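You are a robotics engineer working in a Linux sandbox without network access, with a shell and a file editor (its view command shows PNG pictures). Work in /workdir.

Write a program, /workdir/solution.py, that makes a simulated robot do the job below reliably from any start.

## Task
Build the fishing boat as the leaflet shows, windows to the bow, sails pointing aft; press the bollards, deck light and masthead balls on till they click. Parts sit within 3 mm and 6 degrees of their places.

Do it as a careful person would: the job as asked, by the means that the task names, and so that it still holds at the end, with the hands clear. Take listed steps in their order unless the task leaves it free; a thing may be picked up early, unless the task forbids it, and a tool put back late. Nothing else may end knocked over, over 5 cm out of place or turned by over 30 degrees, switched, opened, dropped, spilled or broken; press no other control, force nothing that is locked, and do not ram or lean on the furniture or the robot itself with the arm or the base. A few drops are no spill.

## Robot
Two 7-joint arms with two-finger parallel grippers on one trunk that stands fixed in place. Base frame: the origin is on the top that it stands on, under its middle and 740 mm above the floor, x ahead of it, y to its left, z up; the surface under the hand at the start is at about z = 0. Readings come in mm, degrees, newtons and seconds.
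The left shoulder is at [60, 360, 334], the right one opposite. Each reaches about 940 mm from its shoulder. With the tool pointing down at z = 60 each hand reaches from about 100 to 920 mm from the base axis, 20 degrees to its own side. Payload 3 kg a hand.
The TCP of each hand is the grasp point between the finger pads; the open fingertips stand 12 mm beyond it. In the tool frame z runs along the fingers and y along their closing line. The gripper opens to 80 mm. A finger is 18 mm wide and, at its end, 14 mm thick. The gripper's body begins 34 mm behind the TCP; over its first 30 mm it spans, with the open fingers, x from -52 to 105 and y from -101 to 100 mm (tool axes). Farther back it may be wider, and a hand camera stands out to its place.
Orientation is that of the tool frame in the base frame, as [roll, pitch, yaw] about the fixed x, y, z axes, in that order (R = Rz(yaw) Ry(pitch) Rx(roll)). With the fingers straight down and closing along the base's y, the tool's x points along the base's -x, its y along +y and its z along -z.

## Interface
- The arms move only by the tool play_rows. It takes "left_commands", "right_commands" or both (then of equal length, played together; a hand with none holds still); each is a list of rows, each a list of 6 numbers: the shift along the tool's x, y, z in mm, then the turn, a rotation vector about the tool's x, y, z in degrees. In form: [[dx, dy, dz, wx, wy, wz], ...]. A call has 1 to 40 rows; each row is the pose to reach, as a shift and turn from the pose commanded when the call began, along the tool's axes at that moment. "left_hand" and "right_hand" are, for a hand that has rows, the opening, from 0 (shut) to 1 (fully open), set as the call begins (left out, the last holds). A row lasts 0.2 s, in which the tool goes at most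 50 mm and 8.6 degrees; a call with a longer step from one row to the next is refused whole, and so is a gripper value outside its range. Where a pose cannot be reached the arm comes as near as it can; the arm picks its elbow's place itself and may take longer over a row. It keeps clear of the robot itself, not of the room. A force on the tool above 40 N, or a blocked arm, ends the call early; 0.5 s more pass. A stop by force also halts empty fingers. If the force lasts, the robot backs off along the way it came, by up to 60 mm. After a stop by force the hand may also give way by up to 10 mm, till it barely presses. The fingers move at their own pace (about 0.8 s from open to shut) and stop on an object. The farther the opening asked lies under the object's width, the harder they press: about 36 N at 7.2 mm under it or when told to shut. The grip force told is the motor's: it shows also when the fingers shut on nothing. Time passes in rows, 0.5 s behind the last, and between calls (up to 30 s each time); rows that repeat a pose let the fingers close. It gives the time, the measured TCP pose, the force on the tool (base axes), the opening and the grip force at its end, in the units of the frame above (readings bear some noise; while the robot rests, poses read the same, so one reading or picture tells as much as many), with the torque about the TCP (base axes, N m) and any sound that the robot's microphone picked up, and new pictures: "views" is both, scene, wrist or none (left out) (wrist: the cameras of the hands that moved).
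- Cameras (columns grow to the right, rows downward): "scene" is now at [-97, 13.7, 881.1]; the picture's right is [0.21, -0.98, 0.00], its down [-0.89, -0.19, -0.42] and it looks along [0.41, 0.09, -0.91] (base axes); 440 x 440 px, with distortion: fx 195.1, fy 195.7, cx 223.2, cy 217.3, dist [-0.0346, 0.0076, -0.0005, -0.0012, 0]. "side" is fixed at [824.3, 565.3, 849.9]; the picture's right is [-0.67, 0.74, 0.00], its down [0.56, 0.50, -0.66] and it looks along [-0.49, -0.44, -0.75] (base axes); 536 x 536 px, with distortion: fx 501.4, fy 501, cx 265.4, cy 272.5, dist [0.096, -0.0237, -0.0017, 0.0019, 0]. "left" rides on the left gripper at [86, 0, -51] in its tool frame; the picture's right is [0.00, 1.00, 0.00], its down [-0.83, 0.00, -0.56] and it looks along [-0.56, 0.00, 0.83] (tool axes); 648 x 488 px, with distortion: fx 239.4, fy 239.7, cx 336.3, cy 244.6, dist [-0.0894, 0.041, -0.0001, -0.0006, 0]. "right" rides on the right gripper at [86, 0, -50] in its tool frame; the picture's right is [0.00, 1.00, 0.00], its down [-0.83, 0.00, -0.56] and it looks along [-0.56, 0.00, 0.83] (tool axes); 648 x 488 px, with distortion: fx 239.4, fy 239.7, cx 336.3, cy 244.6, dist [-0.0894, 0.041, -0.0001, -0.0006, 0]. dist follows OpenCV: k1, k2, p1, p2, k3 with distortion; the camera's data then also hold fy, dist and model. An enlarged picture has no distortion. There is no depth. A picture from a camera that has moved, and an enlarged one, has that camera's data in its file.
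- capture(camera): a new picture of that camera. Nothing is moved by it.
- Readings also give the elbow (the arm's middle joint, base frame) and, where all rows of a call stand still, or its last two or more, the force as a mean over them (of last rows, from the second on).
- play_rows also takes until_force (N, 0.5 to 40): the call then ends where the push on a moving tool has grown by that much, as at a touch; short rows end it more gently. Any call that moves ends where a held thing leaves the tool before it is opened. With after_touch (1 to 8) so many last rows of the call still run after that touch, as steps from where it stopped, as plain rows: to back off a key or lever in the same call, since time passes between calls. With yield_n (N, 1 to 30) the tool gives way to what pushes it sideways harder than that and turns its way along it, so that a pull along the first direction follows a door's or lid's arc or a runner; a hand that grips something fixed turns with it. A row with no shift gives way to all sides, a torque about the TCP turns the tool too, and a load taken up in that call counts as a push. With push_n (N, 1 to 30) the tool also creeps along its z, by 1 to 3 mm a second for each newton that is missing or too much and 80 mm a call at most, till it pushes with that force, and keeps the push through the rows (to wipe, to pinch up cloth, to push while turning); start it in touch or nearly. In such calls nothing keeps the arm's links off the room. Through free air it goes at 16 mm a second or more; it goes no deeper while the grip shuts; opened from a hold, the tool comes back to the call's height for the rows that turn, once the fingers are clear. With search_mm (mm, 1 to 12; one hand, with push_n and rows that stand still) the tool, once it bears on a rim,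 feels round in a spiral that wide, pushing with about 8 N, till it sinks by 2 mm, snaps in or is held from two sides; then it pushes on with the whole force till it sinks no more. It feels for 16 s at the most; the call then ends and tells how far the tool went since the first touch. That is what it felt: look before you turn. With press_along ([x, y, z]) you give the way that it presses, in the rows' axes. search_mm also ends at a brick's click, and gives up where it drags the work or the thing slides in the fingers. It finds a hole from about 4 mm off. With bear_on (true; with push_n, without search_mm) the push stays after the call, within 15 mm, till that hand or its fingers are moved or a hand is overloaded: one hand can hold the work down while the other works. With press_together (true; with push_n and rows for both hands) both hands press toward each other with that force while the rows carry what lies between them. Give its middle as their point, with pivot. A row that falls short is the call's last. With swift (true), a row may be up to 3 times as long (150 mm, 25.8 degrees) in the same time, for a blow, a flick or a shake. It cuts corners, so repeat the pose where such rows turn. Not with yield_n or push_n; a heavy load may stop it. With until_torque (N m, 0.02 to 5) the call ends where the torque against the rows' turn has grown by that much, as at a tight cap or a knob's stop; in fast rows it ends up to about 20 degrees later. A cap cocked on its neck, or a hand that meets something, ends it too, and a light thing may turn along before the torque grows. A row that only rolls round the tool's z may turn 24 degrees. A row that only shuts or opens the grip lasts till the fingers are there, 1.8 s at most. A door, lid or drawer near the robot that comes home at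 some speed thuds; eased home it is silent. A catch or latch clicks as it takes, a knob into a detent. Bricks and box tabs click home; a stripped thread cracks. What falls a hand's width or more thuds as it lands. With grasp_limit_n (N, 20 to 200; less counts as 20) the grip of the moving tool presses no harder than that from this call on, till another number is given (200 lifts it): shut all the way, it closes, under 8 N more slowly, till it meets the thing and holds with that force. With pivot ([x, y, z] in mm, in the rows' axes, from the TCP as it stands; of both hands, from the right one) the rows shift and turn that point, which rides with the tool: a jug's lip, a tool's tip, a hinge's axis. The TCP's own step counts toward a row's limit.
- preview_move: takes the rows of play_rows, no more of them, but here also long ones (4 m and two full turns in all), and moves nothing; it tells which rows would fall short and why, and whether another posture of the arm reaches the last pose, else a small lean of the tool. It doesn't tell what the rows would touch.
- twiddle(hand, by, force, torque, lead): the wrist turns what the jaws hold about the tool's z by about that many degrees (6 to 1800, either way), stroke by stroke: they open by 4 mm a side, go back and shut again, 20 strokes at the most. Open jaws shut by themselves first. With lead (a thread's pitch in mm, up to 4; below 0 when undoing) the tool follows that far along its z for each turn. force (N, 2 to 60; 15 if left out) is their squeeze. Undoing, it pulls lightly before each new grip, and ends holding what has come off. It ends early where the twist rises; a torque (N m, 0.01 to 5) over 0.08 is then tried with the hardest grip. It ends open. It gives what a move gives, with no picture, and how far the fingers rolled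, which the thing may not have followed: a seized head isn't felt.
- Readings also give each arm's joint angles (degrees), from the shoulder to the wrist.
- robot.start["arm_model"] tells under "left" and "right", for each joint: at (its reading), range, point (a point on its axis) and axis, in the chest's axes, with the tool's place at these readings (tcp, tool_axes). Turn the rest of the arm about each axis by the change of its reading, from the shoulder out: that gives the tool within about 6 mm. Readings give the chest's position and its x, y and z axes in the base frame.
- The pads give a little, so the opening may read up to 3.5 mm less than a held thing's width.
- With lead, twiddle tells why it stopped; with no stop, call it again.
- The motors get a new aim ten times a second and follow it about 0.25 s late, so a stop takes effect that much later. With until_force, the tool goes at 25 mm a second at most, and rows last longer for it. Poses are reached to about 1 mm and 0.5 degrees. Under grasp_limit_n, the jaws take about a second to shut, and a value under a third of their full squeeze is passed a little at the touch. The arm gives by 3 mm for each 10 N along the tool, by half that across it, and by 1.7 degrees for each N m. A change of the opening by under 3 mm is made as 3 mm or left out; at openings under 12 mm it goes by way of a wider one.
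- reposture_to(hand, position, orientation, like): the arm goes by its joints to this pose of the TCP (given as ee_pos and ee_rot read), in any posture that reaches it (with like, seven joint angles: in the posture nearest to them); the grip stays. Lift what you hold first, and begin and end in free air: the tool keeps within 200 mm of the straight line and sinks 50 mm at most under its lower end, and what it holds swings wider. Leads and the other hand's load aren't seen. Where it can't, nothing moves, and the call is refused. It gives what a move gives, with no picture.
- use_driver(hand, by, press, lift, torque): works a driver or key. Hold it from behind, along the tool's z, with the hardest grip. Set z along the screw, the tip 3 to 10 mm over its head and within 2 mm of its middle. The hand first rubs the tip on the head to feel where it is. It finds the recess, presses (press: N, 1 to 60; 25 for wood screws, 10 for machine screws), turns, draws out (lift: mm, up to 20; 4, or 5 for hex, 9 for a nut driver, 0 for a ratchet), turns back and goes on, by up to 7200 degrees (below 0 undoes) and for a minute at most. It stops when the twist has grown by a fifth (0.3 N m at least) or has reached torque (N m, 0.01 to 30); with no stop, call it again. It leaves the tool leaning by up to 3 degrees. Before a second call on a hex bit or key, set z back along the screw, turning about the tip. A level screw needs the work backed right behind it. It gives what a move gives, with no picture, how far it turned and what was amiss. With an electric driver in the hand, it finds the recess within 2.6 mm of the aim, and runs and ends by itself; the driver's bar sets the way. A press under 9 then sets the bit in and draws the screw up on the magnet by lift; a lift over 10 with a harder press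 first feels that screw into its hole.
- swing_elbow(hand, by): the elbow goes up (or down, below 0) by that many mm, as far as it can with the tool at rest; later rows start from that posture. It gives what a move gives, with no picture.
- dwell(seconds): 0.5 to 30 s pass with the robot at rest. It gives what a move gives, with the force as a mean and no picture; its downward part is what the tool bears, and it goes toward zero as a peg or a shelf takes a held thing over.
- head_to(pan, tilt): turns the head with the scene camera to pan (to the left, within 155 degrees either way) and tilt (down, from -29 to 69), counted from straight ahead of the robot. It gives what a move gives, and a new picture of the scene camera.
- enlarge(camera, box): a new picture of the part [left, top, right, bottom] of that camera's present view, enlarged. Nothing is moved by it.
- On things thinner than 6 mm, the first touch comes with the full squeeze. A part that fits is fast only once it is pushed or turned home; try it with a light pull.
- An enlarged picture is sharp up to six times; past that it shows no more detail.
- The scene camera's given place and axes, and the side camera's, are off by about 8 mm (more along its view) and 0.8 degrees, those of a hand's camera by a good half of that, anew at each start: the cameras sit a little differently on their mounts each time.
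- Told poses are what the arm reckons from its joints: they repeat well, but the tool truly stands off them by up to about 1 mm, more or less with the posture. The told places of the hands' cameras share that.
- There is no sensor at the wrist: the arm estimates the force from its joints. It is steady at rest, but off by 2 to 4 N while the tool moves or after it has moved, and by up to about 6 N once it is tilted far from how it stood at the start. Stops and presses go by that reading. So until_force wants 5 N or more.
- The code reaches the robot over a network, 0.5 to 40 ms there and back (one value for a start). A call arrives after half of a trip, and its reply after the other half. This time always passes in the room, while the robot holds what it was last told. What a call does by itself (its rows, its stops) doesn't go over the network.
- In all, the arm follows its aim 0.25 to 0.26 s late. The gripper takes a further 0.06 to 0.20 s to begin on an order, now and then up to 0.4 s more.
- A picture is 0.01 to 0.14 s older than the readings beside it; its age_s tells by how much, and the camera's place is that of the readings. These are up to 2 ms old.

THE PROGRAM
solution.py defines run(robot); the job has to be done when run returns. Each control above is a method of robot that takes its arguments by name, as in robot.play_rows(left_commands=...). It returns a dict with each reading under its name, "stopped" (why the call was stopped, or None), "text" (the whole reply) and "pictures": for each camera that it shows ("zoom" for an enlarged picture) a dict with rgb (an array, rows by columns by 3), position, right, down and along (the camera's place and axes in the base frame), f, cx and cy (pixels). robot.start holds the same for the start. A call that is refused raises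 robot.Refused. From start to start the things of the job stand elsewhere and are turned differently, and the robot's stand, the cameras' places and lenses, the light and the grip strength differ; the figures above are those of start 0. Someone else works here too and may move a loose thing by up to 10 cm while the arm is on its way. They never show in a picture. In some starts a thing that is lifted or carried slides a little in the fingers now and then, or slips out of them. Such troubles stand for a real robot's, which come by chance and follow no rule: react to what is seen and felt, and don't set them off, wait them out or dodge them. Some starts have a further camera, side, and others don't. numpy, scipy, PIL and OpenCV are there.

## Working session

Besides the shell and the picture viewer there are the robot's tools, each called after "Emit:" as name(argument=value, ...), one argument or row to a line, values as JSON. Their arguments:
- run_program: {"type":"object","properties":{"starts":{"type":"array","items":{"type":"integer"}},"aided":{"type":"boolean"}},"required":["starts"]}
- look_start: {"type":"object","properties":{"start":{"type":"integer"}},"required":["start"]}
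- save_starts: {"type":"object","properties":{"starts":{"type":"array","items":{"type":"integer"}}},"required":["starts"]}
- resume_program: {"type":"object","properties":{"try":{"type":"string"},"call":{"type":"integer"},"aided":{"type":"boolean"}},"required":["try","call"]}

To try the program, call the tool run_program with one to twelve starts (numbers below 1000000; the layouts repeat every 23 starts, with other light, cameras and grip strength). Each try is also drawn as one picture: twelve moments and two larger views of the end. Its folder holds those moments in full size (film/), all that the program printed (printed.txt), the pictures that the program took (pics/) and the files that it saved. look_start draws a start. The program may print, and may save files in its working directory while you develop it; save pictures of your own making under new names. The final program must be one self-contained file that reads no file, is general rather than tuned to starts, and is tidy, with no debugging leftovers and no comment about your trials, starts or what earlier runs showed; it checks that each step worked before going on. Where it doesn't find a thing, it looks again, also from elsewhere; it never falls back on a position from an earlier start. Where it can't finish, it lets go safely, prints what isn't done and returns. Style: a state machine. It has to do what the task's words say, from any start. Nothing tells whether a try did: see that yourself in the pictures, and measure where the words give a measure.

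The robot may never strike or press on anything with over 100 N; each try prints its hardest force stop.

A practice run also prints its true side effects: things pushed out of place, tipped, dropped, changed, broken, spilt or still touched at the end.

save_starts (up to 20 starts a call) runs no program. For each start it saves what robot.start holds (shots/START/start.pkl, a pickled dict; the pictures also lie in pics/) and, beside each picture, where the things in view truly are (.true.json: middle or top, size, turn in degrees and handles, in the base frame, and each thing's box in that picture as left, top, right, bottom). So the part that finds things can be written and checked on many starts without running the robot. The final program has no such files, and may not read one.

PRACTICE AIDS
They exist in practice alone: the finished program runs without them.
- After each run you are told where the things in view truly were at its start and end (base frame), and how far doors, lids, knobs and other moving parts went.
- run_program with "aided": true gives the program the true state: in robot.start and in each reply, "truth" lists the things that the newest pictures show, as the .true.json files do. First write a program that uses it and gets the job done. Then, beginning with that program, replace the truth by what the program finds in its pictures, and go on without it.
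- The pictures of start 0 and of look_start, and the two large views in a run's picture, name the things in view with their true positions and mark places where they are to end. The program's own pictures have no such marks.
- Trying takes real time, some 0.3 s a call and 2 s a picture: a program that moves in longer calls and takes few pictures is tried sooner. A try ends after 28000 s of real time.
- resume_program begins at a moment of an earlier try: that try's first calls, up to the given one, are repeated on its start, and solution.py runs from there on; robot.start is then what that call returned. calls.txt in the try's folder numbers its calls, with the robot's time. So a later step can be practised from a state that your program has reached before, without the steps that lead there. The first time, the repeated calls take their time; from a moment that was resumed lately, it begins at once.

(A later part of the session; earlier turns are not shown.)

```bash
cd /workdir && cat src/d_kit.py src/e_arm.py
```

```text
# ---------------------------------------------------------------- the kit, and the leaflet's steps
# A part's own axes: z up from its underside, x towards the bow once it is fitted.

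DECK = 62.0
DECK_WIDTHS = [(-180.8, 41.2), (-160, 44.9), (-140, 48.05), (-120, 50.55), (-100, 52.65), (-80, 54.3), (-60, 55.4),
               (-40, 56.1), (-20, 56.45), (0, 56.5), (20, 56.2), (40, 55.2), (60, 53.35), (80, 50.3), (100, 45.5),
               (120, 38.75), (140, 29.8), (160, 18.1), (170, 11.2), (182.6, 1.5)]
DECK_EDGE = np.array(DECK_WIDTHS + [(x, -y) for x, y in DECK_WIDTHS[::-1]])
RAIL_EDGE = DECK_EDGE * [1.009, 1.0] + np.sign(DECK_EDGE) * [0.0, 1.8]
FORE_MAST, AFT_MAST, WINCH_PEG, HOLD, SQUARE_POST, ROUND_POST, STERN_PEGS = 102.6, -135.6, 140.6, 31.6, -43, -90, -164.6
RACK_TOP = 12.0


def peg(radius, bottom, top, x=0.0, y=0.0):
    return lathe([(radius, bottom), (radius, top - 0.9), (radius - 0.9, top)], x, y)


def hull_shape():
    solids = [lathe([(10.5, DECK), (10.5, 85)], FORE_MAST), lathe([(10.5, DECK), (10.5, 97)], AFT_MAST),
              peg(4, DECK, 80, WINCH_PEG), peg(4, DECK, 120, ROUND_POST), block(8, 8, DECK, 126, SQUARE_POST),
              peg(2.95, 126, 136, SQUARE_POST), peg(3, DECK, 71, STERN_PEGS, 26), peg(3, DECK, 71, STERN_PEGS, -26),
              block(79.6, 54, DECK, 69.5, HOLD)]
    marks = [circle(5.4, 85, FORE_MAST), circle(5.4, 97, AFT_MAST), prism(DECK_EDGE, 0, DECK)[1],
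             prism(RAIL_EDGE, 0, DECK)[1], *(rectangle(34.4, 46.5, 69.5, HOLD + x) for x in (19, -19))]
    return Shape(solids, marks, [prism(RAIL_EDGE, 0, DECK), block(230, 110, 0, 10)])


def rack_shape():
    sockets = [lathe([(11, RACK_TOP), (11, 37)], x, 35) for x in (75, -75)]
    pegs = [lathe([(4.5, RACK_TOP), (4.5, 62)], x, -35) for x in (75, -40)]
    return Shape([block(210, 119.4, 0, RACK_TOP - 0.6), *sockets], plain=pegs, step=2)


def wheelhouse_shape():
    sides = [rectangle(15.6, 13, y, 9, 20)[:, [0, 2, 1]] for y in (23, -23)]
    front = [rectangle(11.5, 13, 20, y, 20)[:, [2, 0, 1]] for y in (-13.6, 0, 13.6)]
    return Shape([block(40, 46, 0, 32)], [rectangle(8.9, 8.9, 32), *sides, *front])


def sail_shape(height, foot, head):
    web = plate([(-7, 6), (-foot, 7), (-head[0], head[1]), (-7, height - 2)], -1.5, 1.5)
    return Shape([lathe([(8, 0), (8, height)]), web], [circle(5.45, height)])


@dataclass(eq=False)
class Kind:
    """What parts of one make share."""

    shape: Shape
    colours: tuple = ()             # its main colour first
    period: float = 0.0             # a turn that leaves it looking the same; 0: it is round
    widths: tuple = ()              # between the fingers when they close along its y and, if they can, its x
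    holds: tuple = ()               # heights at which to grip it, the best first
    grippable: tuple = (0, 0)       # the heights between which the pads find a hold
    offsets: tuple = (0,)           # how far from its middle it may be gripped
    clicks: bool = False
    topples: bool = False           # left loose, it rather lies than stands
    reversible: bool = False        # it is the same upside down

    def rests(self):
        """The ways it can rest on a table, the likeliest first: (pose with its middle over the origin, period)."""
        ways = [((0, 0, 0), self.period), ((0, 90, 0), 360), ((180, 0, 0), self.period)]
        if self.period:
            ways += [((90, 0, 0), 360), ((-90, 0, 0), 360), ((0, -90, 0), 360)][:int(self.period) // 120]
        if self.topples or self.reversible:
            ways = ways[1::-1] if self.topples else ways[:2]
        rests = []
        for turn, period in ways:
            pose = frame(rotation=spin(turn)) @ frame(-self.shape.middle)
            rests.append((shifted(pose, -carry(pose, self.shape.corners)[:, 2].min() * UP), period))
        return rests


def lamp(colour):
    return Kind(Shape([lathe([(6.5, 0), (6.5, 12), (4.6, 15.6), (1.5, 17)])], step=0.6), (colour,),
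                widths=(13,), holds=(10.5,), grippable=(0, 12))


def fish_load(colour):
    return Kind(Shape([block(32, 44, 0, 24)], [rectangle(28.6, 40.6, 24)]), (colour, "white"), 180,
                (44, 32), (19, 22), (0, 24), (0, 6, -6))


HULL = Kind(hull_shape(), ("wood", "white", "black"), 360)
RACK = Kind(rack_shape(), ("wood", "white"), 360)
LEAFLET = Kind(Shape([plate([(0, 0), (153, 262), (156, 260), (4, 0)], -213, 213)],
                     plain=[plate([(4, 0), (156, 260), (200, 0)], -213, 213)], step=4, grain=6), ("white",), 360)
WINCH = Kind(Shape([lathe([(11, 0), (11, 3)]), lathe([(10.5, 3), (10.5, 19)]), lathe([(11, 19), (11, 22)])],
                   [circle(5.15, 22)]), ("moss", "wood", "black"), widths=(22,), holds=(13, 16), grippable=(0, 22), reversible=True)
BOLLARD = Kind(Shape([lathe([(6, 0), (6, 8)]), lathe([(6, 8), (7.5, 16), (4.5, 18)])], step=0.6), ("black",),
               widths=(15,), holds=(11, 13), grippable=(0, 16), clicks=True)
DECKHOUSE = Kind(Shape([block(90, 54, 0, 26)], [rectangle(9, 9, 26, x) for x in (23.5, -23.5)]), ("white",), 180,
                 (54,), (20, 25), (0, 26), (8, -8, 0, 16, -16))
SMOKESTACK = Kind(Shape([lathe([(12.5, 0), (12.5, 46)]), lathe([(12.75, 27.5), (12.75, 37.6)])], [circle(4.8, 46)]),
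                  ("black", "white"), widths=(25,), holds=(34, 40), grippable=(0, 46))
WHEELHOUSE = Kind(wheelhouse_shape(), ("gold", "black"), 360, (46, 40), (22, 28), (0, 32), (0, 8, -8))
ROOF = Kind(Shape([block(46, 58, 0, 8), peg(2.5, 8, 15, 0, 20.5), peg(2.5, 8, 15, 0, -20.5)], [rectangle(8.9, 8.9, 8)]),
            ("red",), 180, (58, 46), (9,), (0, 8), (0, 8, -8))
DECK_LIGHT = Kind(Shape([lathe([(8, 0), (8, 15), (5.2, 19.1), (1.5, 20)])], [circle(4, 0)], step=0.6), ("gold",),
                  widths=(16,), holds=(11, 13), grippable=(0, 15), clicks=True, topples=True)
MAST = Kind(Shape([lathe([(5, 0), (5, 130)]), peg(2.9, 130, 140)]), ("wood",),
            widths=(10,), holds=(112, 122), grippable=(0, 130))
COLLAR = Kind(Shape([peg(9.5, 0, 16)], [circle(6.3, 16)], step=0.6), ("gold", "black"),
              widths=(19,), holds=(10,), grippable=(0, 16), reversible=True)
ORANGE_SAIL = Kind(sail_shape(85, 78, (43, 71)), ("orange",), 360, (16,), (76, 82), (0, 85))
WHITE_SAIL = Kind(sail_shape(72, 56, (31, 59.5)), ("white",), 360, (16,), (66, 72), (0, 72))
BALL = Kind(Shape([lathe([(7.4, 0), (7.4, 10.4), (5.7, 14.2), (2, 16.5)])], step=0.6), ("blue",),
            widths=(15,), holds=(10,), grippable=(0, 11), clicks=True)


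@dataclass(eq=False)
class Step:
    """A part and its seat on the hull."""

    name: str
    kind: Kind
    seat: tuple                     # (x, y, z) of the part's underside, in the hull's axes
    slide: float                    # how far above its seat it meets the peg or socket
    racked: tuple = None            # where on the rack it is kept, for those that are
    on: str = None                  # the part that it is set on, if that is not the hull
    early: tuple = (0,)             # how far above its seat it may be let go, to slide down by itself


STEPS = [
    Step("winch drum", WINCH, (WINCH_PEG, 0, DECK), 18),
    Step("port bollard", BOLLARD, (STERN_PEGS, 26, DECK), 9),
    Step("starboard bollard", BOLLARD, (STERN_PEGS, -26, DECK), 9),
    Step("orange fish load", fish_load("orange"), (HOLD + 19, 0, DECK), 7.5),
    Step("teal fish load", fish_load("teal"), (HOLD - 19, 0, DECK), 7.5),
    Step("deckhouse", DECKHOUSE, ((SQUARE_POST + ROUND_POST) / 2, 0, DECK), 74),
    Step("smokestack", SMOKESTACK, (ROUND_POST, 0, 88), 32),
    Step("wheelhouse", WHEELHOUSE, (SQUARE_POST, 0, 88), 48),
    Step("cabin roof", ROOF, (SQUARE_POST, 0, 120), 16),
    Step("deck light", DECK_LIGHT, (SQUARE_POST, 0, 128), 8),
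    Step("red side lamp", lamp("red"), (SQUARE_POST, 20.5, 128), 7, on="cabin roof"),
    Step("green side lamp", lamp("green"), (SQUARE_POST, -20.5, 128), 7, on="cabin roof"),
    Step("fore mast", MAST, (FORE_MAST, 0, DECK), 23, (75, 35, RACK_TOP)),
    Step("aft mast", MAST, (AFT_MAST, 0, DECK), 35, (-75, 35, RACK_TOP)),
    Step("mast collar", COLLAR, (FORE_MAST, 0, 85), 117, on="fore mast", early=(0, 15, 30, 45, 60, 75)),
    Step("orange sail", ORANGE_SAIL, (FORE_MAST, 0, 101), 101, (75, -35, RACK_TOP), "fore mast"),
    Step("white sail", WHITE_SAIL, (AFT_MAST, 0, 97), 105, (-40, -35, RACK_TOP), "aft mast", (0, 3, 6, 10)),
    Step("fore masthead ball", BALL, (FORE_MAST, 0, 192), 10, on="fore mast"),
    Step("aft masthead ball", BALL, (AFT_MAST, 0, 192), 10, on="aft mast"),
]
# ---------------------------------------------------------------- the arms' kinematics

UPPER_ARM = np.array([82.5, 0.0, 316.0])
FOREARM = np.array([-82.5, 0.0, 384.0])
WRIST_TO_TOOL = np.array([-88.0, 0.0, 207.0])
FINGERS_DOWN = np.diag([-1.0, 1.0, -1.0])
CAMERA_MOUNT = frame([86, 0, -51], rotation=spin([0, -34, 0]) @ spin([0, 0, 90]))
TOOL = 6
FINGERTIP = 12.0

# The right arm as rods of spheres: link, the rod's two ends in that link's axes, radius, room that it must keep.
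ARM_RODS = [
    (0, (0, 0, -190), (0, 0, -120), 60, 0), (0, (0, -10, -80), (0, -78, 0), 58, 0),
    (1, (0, 78, 0), (0, 10, 80), 58, 0), (1, (0, 0, 120), (0, 0, 190), 58, 8),
    (2, (0, 0, 215), (35, 20, 270), 58, 10), (2, (82, 20, 316), (82, 62, 316), 56, 10),
    (3, (0, -20, 0), (0, -62, 0), 56, 10), (3, (-40, -25, 45), (-82, 0, 100), 58, 10),
    (4, (0, 0, -250), (0, 10, -210), 58, 10), (4, (0, 50, -185), (0, 55, -175), 45, 10),
    (4, (0, 76, -150), (0, 94, -45), 34, 10), (4, (0, 45, 0), (0, 82, 0), 50, 10),
    (5, (0, 0, 0), (-45, 0, 0), 50, 8), (5, (-88, 0, -42), (-88, 0, 25), 47, 8),
    (6, (0, 0, -145), (0, 0, -130), 46, 6), (6, (0, 50, -122), (0, 70, -118), 20, 4),
    (6, (-12, -40, -127), (-9, -66, -123), 24, 6), (6, (12, -40, -127), (9, -66, -123), 24, 6),
    (6, (0, -80, -98), (0, 80, -98), 23, 3), (6, (0, -81, -76), (0, 81, -76), 23, 3),
    (6, (0, -82, -55), (0, 82, -55), 21, 2), (6, (-10, -93, -42), (-10, 93, -42), 8, 2),
    (6, (10, -93, -42), (10, 93, -42), 8, 2), (6, (-42, -10, -50), (-42, 10, -50), 12, 2),
    (6, (-40, 0, -60), (-40, 0, -72), 18, 2), (6, (35, 0, -97), (72, 0, -70), 10, 4),
    (6, (87, -4, -55), (87, 4, -55), 21, 4),
]
# One finger's spheres (x, y from the pad's face, z, radius).
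FINGER_SPHERES = np.array([(x, y, z, 3) for x in (-6, 0, 6) for y in (3, 11) for z in (-3, 3, 9)]
                          + [(x, y, z, 6.5) for x in (-4, 4) for y, z in ((12, -9), (16, -16), (19, -23), (19, -30))])


def finger_shape():
    """One finger as its camera sees it, the pad's face at y = 0."""
    side = [(8.8, -5.1), (8.8, 8.7), (7.9, 10.8), (5.8, 11.7)]
    outline = side + [(-x, z) for x, z in side[::-1]]
    stem = np.array([rectangle(18, 7.3, -5.1, 0, 11.9), rectangle(21, 13.7, -22.4, 0, 18.9),
                     rectangle(21, 13.7, -35, 0, 18.9)])
    return Shape([plate(outline, 0, 9.5)], plain=[plate(outline, 9.5, 14.3), stem], step=0.5)


FINGER = finger_shape()
PALM = Shape(plain=[block(40, 202, -120, -34)])


def finger_poses(opening):
    return [frame(yaw=yaw) @ frame([0, opening / 2, 0]) for yaw in (0, 180)]


def turns(axis, degrees):
    """Rotation matrices about the y (1) or z (2) axis for an array of angles."""
    angle = np.radians(degrees)
    out = np.zeros(angle.shape + (3, 3))
    a, b = (axis + 1) % 3, (axis + 2) % 3
    out[..., axis, axis] = 1
    out[..., a, a] = out[..., b, b] = np.cos(angle)
    out[..., b, a], out[..., a, b] = np.sin(angle), -np.sin(angle)
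    return out


def tool_pose(xyz, yaw, tilt=0.0):
    """The tool with its fingers down, turned about the vertical; a positive tilt lifts its camera."""
    return frame(xyz, yaw) @ frame(rotation=FINGERS_DOWN @ spin([0, tilt, 0]))


class Arm:
    """Forward and inverse kinematics of one arm; joint angles in degrees, one posture to a row."""

    def __init__(self, name, start):
        model = start["arm_model"][name]
        self.name = name
        self.side = np.sign(model["axis"][0][2])
        self.shoulder = np.round(np.add(start["chest position"], model["point"][0]))
        self.low, self.high = np.array(model["range"], float).T
        self.spheres = np.array([
            (link, *(centre * [1, self.side, 1]), radius, room) for link, a, b, radius, room in ARM_RODS
            for centre in np.linspace(a, b, 1 + math.ceil(math.dist(a, b) / (0.9 * radius)))])

    def hand_spheres(self, opening):
        """Rows of (link, x, y, z, radius, room to keep) for the hand with its fingers."""
        fingers = [np.c_[np.full(len(FINGER_SPHERES), TOOL), carry(pose, FINGER_SPHERES[:, :3]),
                         FINGER_SPHERES[:, 3], np.ones(len(FINGER_SPHERES))] for pose in finger_poses(opening)]
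        return np.concatenate([self.spheres[self.spheres[:, 0] == TOOL], *fingers])

    def body_spheres(self, opening):
        return np.concatenate([self.spheres[self.spheres[:, 0] < TOOL], self.hand_spheres(opening)])

    def centres(self, q, spheres):
        """Where the spheres are (n, spheres, 3) in the postures q."""
        axes, origins = self.links(q)
        out = np.empty((len(axes), len(spheres), 3))
        for k in range(7):
            own = spheres[:, 0] == k
            out[:, own] = spheres[own, 1:4] @ axes[:, k].transpose(0, 2, 1) + origins[:, k, None]
        return out

    def links(self, q):
        """Axes (n, 7, 3, 3) and origins (n, 7, 3) of the links behind the seven joints; the last is the tool."""
        q = np.atleast_2d(q)
        axes = [turns(2, self.side * q[:, 0])]
        for k in range(1, 7):
            axes.append(axes[-1] @ (turns(1, q[:, k]) if k % 2 else turns(2, self.side * q[:, k])))
        shoulder = np.tile(self.shoulder, (len(q), 1))
        elbow = shoulder + axes[2] @ UPPER_ARM
        wrist = elbow + axes[3] @ FOREARM
        origins = [shoulder, shoulder, shoulder, elbow, wrist, wrist, wrist + axes[5] @ WRIST_TO_TOOL]
        return np.stack(axes, 1), np.stack(origins, 1)

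    def tool(self, q):
        axes, origins = self.links(q)
        return frame(origins[0, 6], rotation=axes[0, 6])

    def slack(self, q):
        """How far the joint nearest to an end is from it."""
        return np.minimum(q - self.low, self.high - q).min(-1)

    def postures(self, poses, step=4.0):
        """All postures for the tool poses, the last joint taken in steps: (index of the pose, posture)."""
        last = np.arange(self.low[6] + step, self.high[6], step)
        index = np.repeat(np.arange(len(poses)), len(last))
        q7 = np.tile(last, len(poses))
        axes6 = poses[index, :3, :3] @ turns(2, -self.side * q7)
        reach = poses[index, :3, 3] - axes6 @ WRIST_TO_TOOL - self.shoulder
        upper, fore = np.linalg.norm(UPPER_ARM), np.linalg.norm(FOREARM)
        crook = math.degrees(math.atan2(UPPER_ARM[0], UPPER_ARM[2]) - math.atan2(FOREARM[0], FOREARM[2]))
        with np.errstate(invalid="ignore"):
            q4 = crook + np.degrees(np.arccos((np.sum(reach ** 2, 1) - upper ** 2 - fore ** 2) / (2 * upper * fore)))
            in4 = turns(1, -q4) @ UPPER_ARM + FOREARM
            in6 = np.einsum("nij,ni->nj", axes6, reach)
            roll = np.degrees(np.arcsin(-in6[:, 1] / in4[:, 0]))
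        found = []
        for q5 in (roll, wrap(180 - roll)):
            q6 = np.degrees(np.arctan2(in4[:, 0] * np.cos(np.radians(q5)), in4[:, 2]) - np.arctan2(in6[:, 0], in6[:, 2]))
            axes3 = axes6 @ turns(1, -q6) @ turns(2, -q5) @ turns(1, -q4)
            for way in (1, -1):
                q1 = np.degrees(np.arctan2(way * axes3[:, 1, 2], way * axes3[:, 0, 2]))
                q2 = way * np.degrees(np.arccos(np.clip(axes3[:, 2, 2], -1, 1)))
                q3 = np.degrees(np.arctan2(way * axes3[:, 2, 1], -way * axes3[:, 2, 0]))
                found.append(np.c_[self.side * q1, q2, self.side * q3, q4, self.side * q5, wrap(q6 - 70) + 70, q7])
        found = np.concatenate(found)
        possible = self.slack(found) > 0
        return np.tile(index, 4)[possible], found[possible]

    def follow(self, q, poses):
        """The postures that the least joint motion leads to, from q to nearby poses; NaN where there is none."""
        q = np.array(q, float, ndmin=2)
        for _ in range(5):
            axes, origins = self.links(q)
            tool = origins[:, 6]
            spins = np.stack([axes[:, k, :, 1] if k % 2 else self.side * axes[:, k, :, 2] for k in range(7)], 1)
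            jacobian = np.concatenate([np.cross(spins, tool[:, None] - origins), 200 * spins], 2).transpose(0, 2, 1)
            miss = np.c_[poses[..., :3, 3] - tool,
                         100 * np.cross(axes[:, 6], poses[..., :3, :3], axisa=-2, axisb=-2).sum(1)]
            damped = jacobian @ jacobian.transpose(0, 2, 1) + 25 * np.eye(6)
            q = q + np.degrees(np.einsum("nij,ni->nj", jacobian, np.linalg.solve(damped, miss[..., None])[..., 0]))
        q[~(np.linalg.norm(miss, axis=1) < 1.0)] = np.nan
        return q
```

```bash
cd /workdir && cat src/c_vision.py src/f_world.py
```

```text
# ---------------------------------------------------------------- fitting shapes to pictures

FAINT_EDGE = 0.02
TABLE_GREEN = np.array([108.0, 126.0, 100.0])
# Ranges of hue (degrees), saturation and brightness, in a picture balanced so that the table has the colour above.
PALETTE = {
    "table": [(58, 142, 0.08, 0.37, 0.12, 0.8)],
    "red": [(345, 11, 0.45, 1, 0.12, 1)],
    "orange": [(11, 29, 0.55, 1, 0.12, 1)],
    "gold": [(31, 60, 0.5, 1, 0.1, 1)],
    "wood": [(12, 50, 0.25, 1, 0.08, 1)],
    "moss": [(106, 145, 0.3, 1, 0.06, 0.55)],
    "green": [(112, 145, 0.42, 1, 0.1, 1)],
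    "teal": [(150, 195, 0.35, 1, 0.06, 1)],
    "blue": [(200, 250, 0.4, 1, 0.08, 1)],
    "white": [(160, 58, 0, 0.36, 0.3, 1), (0, 359.9, 0, 0.08, 0.3, 1)],
    "black": [(0, 359.9, 0, 1, 0, 0.11), (160, 58, 0, 0.3, 0, 0.38), (0, 359.9, 0, 0.1, 0, 0.38)],
}


class View:
    """One picture with its camera. `told` is the camera's pose as reported, `pose` as calibrated."""

    def __init__(self, picture, correction=np.eye(4)):
        self.rgb = np.ascontiguousarray(picture["rgb"])
        self.size = np.array(self.rgb.shape[1::-1])
        axes = np.array([picture["right"], picture["down"], picture["along"]], float).T
        self.told = frame(picture["position"], rotation=Rotation.from_matrix(axes).as_matrix())
        self.pose = self.told @ correction
        self.focal = np.array([picture["f"], picture.get("fy", picture["f"])], float)
        self.centre = np.array([picture["cx"], picture["cy"]], float) - 0.5
        self.dist = np.array(picture.get("dist", np.zeros(5)), float)
        self.robot = []         # (shape, pose) of the robot's own parts, which hide things
        self.screens = []       # the same for the things that may stand in front of a shape being fitted
        self.tool = None        # the pose of the hand that carries the camera
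        self.green = TABLE_GREEN
        self._hsv, self._masks, self._tensors = None, {}, {}

    def balance(self, green):
        """Takes the picture's colour cast from the table, whose colour in it is about `green`."""
        some = self.rgb[::3, ::3].reshape(-1, 3)
        alike = some[np.ptp(np.log((some + 1.0) / green), axis=1) < 0.1]
        self.green = np.median(alike, 0) if len(alike) > 0.1 * len(some) else green
        even = cv2.GaussianBlur(self.rgb, (0, 0), 0.7) * (TABLE_GREEN / self.green / 255)
        self._hsv, self._masks = cv2.cvtColor(even.astype(np.float32), cv2.COLOR_RGB2HSV), {}
        return self

    def mask(self, *colours):
        """Which pixels have one of these colours."""
        hue, saturation, brightness = self._hsv[..., 0], self._hsv[..., 1], np.minimum(self._hsv[..., 2], 1)
        for colour in set(colours) - set(self._masks):
            self._masks[colour] = np.any([
                ((hue - first) % 360 <= (last - first) % 360) & (saturation >= pale) & (saturation <= rich)
                & (brightness >= dark) & (brightness <= light)
                for first, last, pale, rich, dark, light in PALETTE[colour]], 0)
        return np.any([self._masks[colour] for colour in colours], 0)

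    @property
    def eye(self):
        return self.pose[:3, 3]

    def pixels(self, points):
        """Pixels of points given in the camera's axes."""
        flat = points[..., :2] / np.maximum(points[..., 2:], 1e-3)
        return flat * self._bulge(flat) * self.focal + self.centre

    def _bulge(self, flat):
        r2 = np.minimum(np.sum(flat ** 2, -1, keepdims=True), 5.0)
        return 1 + r2 * (self.dist[0] + r2 * (self.dist[1] + r2 * self.dist[4]))

    def project(self, points):
        """Pixels of points given in the base frame."""
        return self.pixels(carry(inverse(self.pose), points))

    def rays(self, pixels):
        """Base-frame directions of pixels."""
        seen = flat = (np.asarray(pixels, float) - self.centre) / self.focal
        for _ in range(8):
            flat = seen / self._bulge(flat)
        return np.concatenate([flat, np.ones_like(flat[..., :1])], -1) @ self.pose[:3, :3].T

    def ground(self, pixels, z=0.0):
        """Where the rays through the pixels come down to the height z; far away where they don't."""
        rays = self.rays(pixels)
        return self.eye + rays * (z - self.eye[2]) / np.minimum(rays[..., 2:], -1e-3)

    def within(self, pixels, border=0):
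        return np.all((pixels >= border) & (pixels <= self.size - 1 - border), -1)

    def frames(self, points, border=0):
        """Which base-frame points lie in the picture."""
        return self.within(self.project(points), border) & ((points - self.eye) @ self.pose[:3, 2] > 20)

    def shows(self, points, screens=(), margin=0.0):
        """Which base-frame points lie in the picture, hidden neither by the robot nor by those screens."""
        shown = self.frames(points, 3)
        shown[shown] = ~screened(self.eye, points[shown], [*self.robot, *screens], margin)
        return shown

    def sample(self, image, points):
        """An image's values at base-frame points; a point outside the picture gets that of the border."""
        pixels = np.clip(self.project(points).round(), 0, self.size - 1).astype(int)
        return image[pixels[..., 1], pixels[..., 0]]

    def contrast(self, pixels, normals, blur):
        """How sharply the colour changes across the given lines, less how much it changes along them."""
        if blur not in self._tensors:
            tones = cv2.GaussianBlur(np.log(self.rgb.astype(np.float32) + 40), (0, 0), blur)
            gx, gy = (cv2.Sobel(tones, cv2.CV_32F, *d, scale=blur / 8) for d in ((1, 0), (0, 1)))
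            self._tensors[blur] = np.dstack([(gx * gx).sum(2), (gx * gy).sum(2), (gy * gy).sum(2)])
        t = cv2.remap(self._tensors[blur], pixels.astype(np.float32), None, cv2.INTER_LINEAR)
        nx, ny = normals[:, :1], normals[:, 1:]
        across = t[..., 0] * nx * nx + 2 * t[..., 1] * nx * ny + t[..., 2] * ny * ny
        return np.sqrt(np.maximum(across - 2 * (t[..., 0] + t[..., 2] - across), 0))


class Sight:
    """The visible edge points of a shape in one view. `relative` is the shape's pose in the camera's axes."""

    def __init__(self, view, shape, relative, limit=1200):
        eye = inverse(relative)[:3, 3]
        chosen = shape.outline(eye)
        seen = carry(relative, shape.points[chosen])
        chosen = chosen[(seen[:, 2] > 20) & view.within(view.pixels(seen), 4)]
        chosen = chosen[::1 + len(chosen) // limit]
        chosen = chosen[~shape.hides(eye, shape.points[chosen])]
        placed = carry(view.pose @ relative, shape.points[chosen])
        self.view = view
        self.chosen = chosen[~screened(view.eye, placed, view.robot + view.screens, 0.4)]
        self.points = shape.points[self.chosen]
        self.pixels = self.at(relative)
        along = unit(view.pixels(carry(relative, self.points + 0.1 * shape.tangents[self.chosen])) - self.pixels)
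        self.normals = along[:, ::-1] * [1, -1]

    def at(self, relative):
        return self.view.pixels(carry(relative, self.points))

    def edges(self, width):
        """For each point: how far along its normal the best edge lies, and how clear that edge is (0 to 1)."""
        offsets = span(width + 1, 0.5)
        probes = self.pixels[:, None] + offsets[:, None] * self.normals[:, None]
        strength = self.view.contrast(probes, self.normals, 1.0)
        left, mid, right = strength[:, :-2], strength[:, 1:-1], strength[:, 2:]
        clear = mid ** 2 / (mid ** 2 + FAINT_EDGE ** 2) * ((mid > left) & (mid >= right))
        best = np.argmax(clear * np.sqrt(np.sqrt(mid)) * np.exp(-(offsets[1:-1] / width) ** 2), 1)
        left, mid, right, clear = (a[np.arange(len(best)), best] for a in (left, mid, right, clear))
        between = np.clip(0.25 * (left - right) / np.minimum(left - 2 * mid + right, -1e-9), -0.5, 0.5)
        return offsets[1:-1][best] + between, clear


def sweep(view, shape, colours, poses, reach):
    """Slides each pose over the table to where its silhouette has the colours and its surroundings have not.

    Returns (score, pose) for each, the best first. A score of 1 is a perfect match.
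    """
    cell = min(shape.radius / 22, (shape.high - shape.low).min() / 6)
    middle = carry(poses[0], shape.middle)

    def cast(points):
        """Along the rays to the level of the middle, in cells from it."""
        rays = points.reshape(-1, 3) - view.eye
        return (view.eye + rays * (middle[2] - view.eye[2]) / np.minimum(rays[:, 2:], -1) - middle)[:, :2] / cell

    half = min(int(max(np.abs(cast(carry(pose, shape.corners))).max() for pose in poses)) + 6, 120)
    far = math.ceil(reach / cell)
    steps = span(half + far, 1) * cell
    points = middle + grid(steps, steps, [0.0])
    coloured = view.sample(view.mask(*colours), points)
    coloured[coloured] = view.shows(points[coloured], view.screens)
    image = coloured.reshape(len(steps), -1)
    found = []
    for pose in poses:
        inside = np.zeros((2 * half + 1, 2 * half + 1), np.uint8)
        for rings in shape.solids:
            corners = np.round(8 * (cast(carry(pose, rings))[:, ::-1] + half)).astype(np.int32)
            cv2.fillConvexPoly(inside, cv2.convexHull(corners), 1, shift=3)
        around = cv2.dilate(inside, cv2.getStructuringElement(cv2.MORPH_ELLIPSE, (9, 9))) - inside
        template = inside / max(inside.sum(), 1) - around / max(around.sum(), 1)
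        scores = cv2.matchTemplate(image.astype(np.float32), template.astype(np.float32), cv2.TM_CCORR)
        best = np.array(np.unravel_index(scores.argmax(), scores.shape))
        found.append((float(scores.max()), shifted(pose, [*((best - far) * cell), 0])))
    return sorted(found, key=lambda match: -match[0])


def search(view, shape, poses, shifts, blur=2.0):
    """The pose, out of `poses` each moved by each of `shifts`, whose edges match the picture best."""
    best, best_score = poses[0], -1.0
    to_camera = inverse(view.pose)
    moves = shifts @ to_camera[:3, :3].T
    for pose in poses:
        sight = Sight(view, shape, to_camera @ pose, 400)
        if len(sight.points) < 10:
            continue
        probes = view.pixels(carry(to_camera @ pose, sight.points)[:, None] + moves)
        strength = view.contrast(probes, sight.normals, blur)
        scores = (strength / (strength + 3 * FAINT_EDGE)).sum(0) / (len(sight.points) + 10)
        if scores.max() > best_score:
            best, best_score = shifted(pose, shifts[scores.argmax()]), scores.max()
    return best, best_score


def fit(pairs, relatives, spread, widths=(8, 5, 3, 2, 2), start=None):
    """Adjusts parameters until shapes lie on the pictures' edges.

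    pairs: (view, shape); relatives(x): each shape's pose in its camera's axes; spread: how far from zero each
    parameter is expected. Returns the parameters and the share of edge points that were found in place.
    """
    spread = np.asarray(spread, float)
    x = np.zeros(len(spread)) if start is None else np.array(start, float)
    share = 0.0
    for width in widths:
        sights = [Sight(view, shape, relative) for (view, shape), relative in zip(pairs, relatives(x))]
        used = [k for k, sight in enumerate(sights) if len(sight.points)]
        if sum(len(sight.points) for sight in sights) < 12:
            return x, 0.0
        offset, clear = (np.concatenate(c) for c in zip(*(sights[k].edges(width) for k in used)))

        def moved(y):
            poses = relatives(y)
            return np.concatenate([np.sum((sights[k].at(poses[k]) - sights[k].pixels) * sights[k].normals, 1)
                                   for k in used])

        slope = np.stack([moved(x + step) / 0.01 for step in 0.01 * np.eye(len(x))], 1)
        change = np.zeros(len(x))
        for _ in range(5):
            miss = offset - slope @ change
            weight = 0.05 * clear / (1 + (miss / (0.4 * width)) ** 2) ** 2
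            change = np.linalg.solve((slope.T * weight) @ slope + np.diag(spread ** -2),
                                     (slope.T * weight) @ offset - x / spread ** 2)
        x = x + change
        share = float(np.mean((np.abs(offset - slope @ change) < 1.3) * clear))
    return x, share


def refine(views, shape, pose, spread, widths=(8, 5, 3, 2, 2), about=(0, 0, 0)):
    """Fits a shape's pose to the views; spread: shift along, and turn about, the base axes at `about`."""
    pivot = frame(carry(pose, about))

    def moved(x):
        return pivot @ nudge(x) @ inverse(pivot) @ pose

    x, share = fit([(view, shape) for view in views],
                   lambda y: [inverse(view.pose) @ moved(y) for view in views],
                   np.maximum(spread, 1e-3), widths)
    return moved(x), share


# ---------------------------------------------------------------- what stands in the arms' way

TRAVEL_ROOM = 20.0                                      # kept free round a travelling arm
LEVERS = np.array([11, 11, 8, 9, 4, 4, 1.8])            # about how many mm a degree of each joint moves the hand


@dataclass(eq=False)
class Thing:
    """Something in the scene. `local` is its pose on its parent, or None while its place is unknown."""

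    kind: Kind
    local: np.ndarray = None
    parent: "Thing" = None
    evidence: float = 0.0       # how many edge points bore out its pose

    @property
    def shape(self):
        return self.kind.shape

    @property
    def pose(self):
        if self.parent is None or self.local is None:
            return self.local
        return None if self.parent.pose is None else self.parent.pose @ self.local

    def put(self, pose, parent=None):
        self.local, self.parent = pose if parent is None else inverse(parent.pose) @ pose, parent


def fixture(solids, pose=np.eye(4)):
    return Thing(Kind(Shape(plain=solids, grain=5)), pose)


def separation(a, a_radii, b, b_radii):
    """The gaps (n, i, j) between two sets of spheres whose centres are (n, i, 3) and (n or 1, j, 3)."""
    squares = np.sum(a ** 2, -1)[:, :, None] + np.sum(b ** 2, -1)[:, None] - 2 * a @ b.transpose(0, 2, 1)
    return np.sqrt(np.maximum(squares, 0)) - a_radii[:, None] - b_radii


class World:
    """The robot, the room and the things on the table, as far as they are known."""

    def __init__(self, start):
        self.arms = [Arm(name, start) for name in ("right", "left")]
        self.postures, self.openings = {}, {}
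        head = np.asarray(start["pictures"]["scene"]["position"], float)
        post = np.linspace(circle(22, 100, count=12), circle(40, head[2], head[0], head[1], count=12), 4)
        self.bases = {arm: fixture([lathe([(74, 0), (70, 70), (58, 140)]), block(165, 194, 0, 20, -72),
                                    block(150, 150, 0, 85, -55)], frame(arm.shoulder * [1, 1, 0])) for arm in self.arms}
        self.fixtures = [*self.bases.values(),
                         fixture([lathe([(50, 0), (50, 45), (36, 88)]), block(170, 60, 84, 110, -9), post[:3]])]
        self.head = fixture([post[2:], block(160, 160, head[2] - 80, head[2] + 80, head[0], head[1])])
        self.hull, self.rack, self.leaflet = Thing(HULL), Thing(RACK), Thing(LEAFLET)
        self.parts = {step: Thing(step.kind, frame(step.racked), self.rack) if step.racked else Thing(step.kind)
                      for step in STEPS}
        self.clutter = []
        self.table = np.array([[-100.0, -600.0], [750.0, 600.0]])    # its near right and far left corners
        self.unknown = 230.0                                         # things not yet seen may stand this high

    def things(self, skip=()):
        every = [self.head, *self.fixtures, *self.clutter, self.hull, self.rack, self.leaflet, *self.parts.values()]
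        return [thing for thing in every if thing not in skip and thing.pose is not None]

    def riders(self, thing):
        """The thing and all that it carries."""
        return [thing, *(rider for part in self.parts.values() if part.parent is thing for rider in self.riders(part))]

    def other(self, arm):
        return self.arms[1 - self.arms.index(arm)]

    def on_table(self, points, inset=0.0):
        return np.all((points[..., :2] > self.table[0] + inset) & (points[..., :2] < self.table[1] - inset), -1)

    def screens(self, skip=()):
        """The things as (shape, pose)."""
        return [(thing.shape, thing.pose) for thing in self.things([self.head, *skip])]

    def beads(self, arm, with_hand=True):
        """An arm as it stands, as a screen."""
        spheres = arm.spheres[with_hand | (arm.spheres[:, 0] < TOOL - 1)]
        return Beads(arm.centres(self.postures[arm], spheres)[0], spheres[:, 4]), np.eye(4)

    def clearance(self, points, reach, skip=()):
        """The distance from each point to the nearest thing, up to the reach."""
        reach = np.full(len(points), float(reach))
        return np.min([reach, *(thing.shape.distance(carry(inverse(thing.pose), points), reach)
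                                for thing in self.things(skip))], 0)

    def room(self, centres, radii, skip=()):
        """The gap from each sphere to the table, the walls at its far and left edges, and the things."""
        points, radii = centres.reshape(-1, 3), np.broadcast_to(radii, centres.shape[:-1]).ravel()
        room = np.minimum(points[:, 2] - self.unknown, (self.table[1] - points[:, :2]).min(1))
        reach = radii + TRAVEL_ROOM
        lowest = points[:, 2] - reach
        for thing in self.things(skip):
            pose = thing.pose
            near = np.flatnonzero(lowest < carry(pose, thing.shape.corners)[:, 2].max())
            if len(near):
                found = thing.shape.distance(carry(inverse(pose), points[near]), reach[near])
                room[near] = np.minimum(room[near], found)
        return np.minimum(room - radii, TRAVEL_ROOM).reshape(centres.shape[:-1])

    def hand_room(self, arm, poses, opening, skip=()):
        """The room that the hand alone has at each of the tool poses; below 0 it would touch."""
        spheres = arm.hand_spheres(opening)
        centres = spheres[:, 1:4] @ poses[:, :3, :3].transpose(0, 2, 1) + poses[:, None, :3, 3]
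        return self.room(centres, spheres[:, 4] + spheres[:, 5], skip).min(1)

    def arm_room(self, arm, q, spheres, skip=(), idle=None):
        """The room that the spheres have in each posture, the other arm as it stands or in the posture `idle`."""
        link, radii = spheres[:, 0], spheres[:, 4] + spheres[:, 5]
        centres = arm.centres(q, spheres)
        room = np.full(centres.shape[:2], TRAVEL_ROOM)
        room[:, link > 1] = self.room(centres[:, link > 1], radii[link > 1], skip)
        other = self.other(arm)
        bulk = other.spheres[other.spheres[:, 4] > 15]
        beside = other.centres(self.postures[other] if idle is None else idle, bulk)
        big = (spheres[:, 4] > 6) | (spheres[:, 5] == 0)
        room = np.minimum(room.min(1), separation(centres[:, big], radii[big], beside, bulk[:, 4] + 15).min((1, 2)))
        upper, fore, hand = link < 3, link == 4, big & (link == TOOL)
        wrist = big & (link > 3) & ((link > 4) | (spheres[:, 3] > -100))
        folds = [(self.table[1, 1] - centres[:, link < 2, 1] - radii[link < 2]).min(1),
                 separation(centres[:, wrist], radii[wrist], centres[:, upper], spheres[upper, 4]).min((1, 2)),
                 separation(centres[:, hand], spheres[hand, 4], centres[:, fore], spheres[fore, 4] - 4).min((1, 2))]
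        folds = np.min(folds, 0)
        return np.where(folds < 0, np.minimum(folds, room), room)


def find_route(world, arm, goal, spheres, skip=()):
    """Postures that lead from where the arm stands to the goal, straight in the joints; None if none are found."""
    ends = np.array([world.postures[arm], goal])
    tools = np.array([arm.tool(q) for q in ends])
    end_room = world.arm_room(arm, ends, spheres, skip)
    random = np.random.default_rng(0)

    def passable(q):
        away = np.linalg.norm(arm.links(q)[1][:, TOOL, None] - tools[:, :3, 3], axis=2)
        needed = np.minimum((end_room - 1.5 + 0.15 * away).min(1), TRAVEL_ROOM - 1.5)
        return world.arm_room(arm, q, spheres, skip) >= needed

    def clear(a, b):
        line = np.linspace(a, b, 3 + int(np.abs(a - b) @ LEVERS / 25))
        return passable(line[2::5]).all() and passable(line).all()

    def detours(count, scatter):
        near = []
        for q, tool in zip(ends, tools):
            moves = random.normal(0, scatter, (count, 3)) + np.linspace(0, 240, count + 1)[1:, None] * UP
            q = np.tile(q, (count, 1))
            for share in (0.25, 0.5, 0.75, 1.0):
                q = arm.follow(q, np.array([shifted(tool, share * move) for move in moves]))
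            near.append(q[arm.slack(q) > 2])
        pool = np.concatenate([ends, *near])
        a, b = pool[random.integers(len(pool), size=(2, 2 * count))]
        mixed = a + (b - a) * random.random(a.shape).round(1) + random.normal(0, scatter / 4, a.shape)
        found = np.concatenate([*near, np.clip(mixed, arm.low + 5, arm.high - 5)])
        return found[passable(found)]

    nodes, tried = ends, {}
    for count, scatter in ((0, 0), (5, 0), (12, 40), (20, 80), (30, 120), (40, 160)):
        if count:
            nodes = np.concatenate([nodes, detours(count, scatter)])
        apart = np.abs(nodes[:, None] - nodes)
        cost = 25 + apart.max(2) + apart @ LEVERS / 20
        for (a, b), usable in tried.items():
            cost[a, b] *= usable
        for _ in range(150):
            before = dijkstra(cost, indices=1, return_predecessors=True)[1]
            if before[0] < 0:
                break
            path = [0]
            while path[-1] != 1:
                path.append(before[path[-1]])
            for a, b in itertools.pairwise(path):
                if (a, b) not in tried:
                    tried[a, b] = tried[b, a] = clear(nodes[a], nodes[b])
                if not tried[a, b]:
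                    cost[a, b] = cost[b, a] = 0
                    break
            else:
                return nodes[path[1:]]
    return None
```

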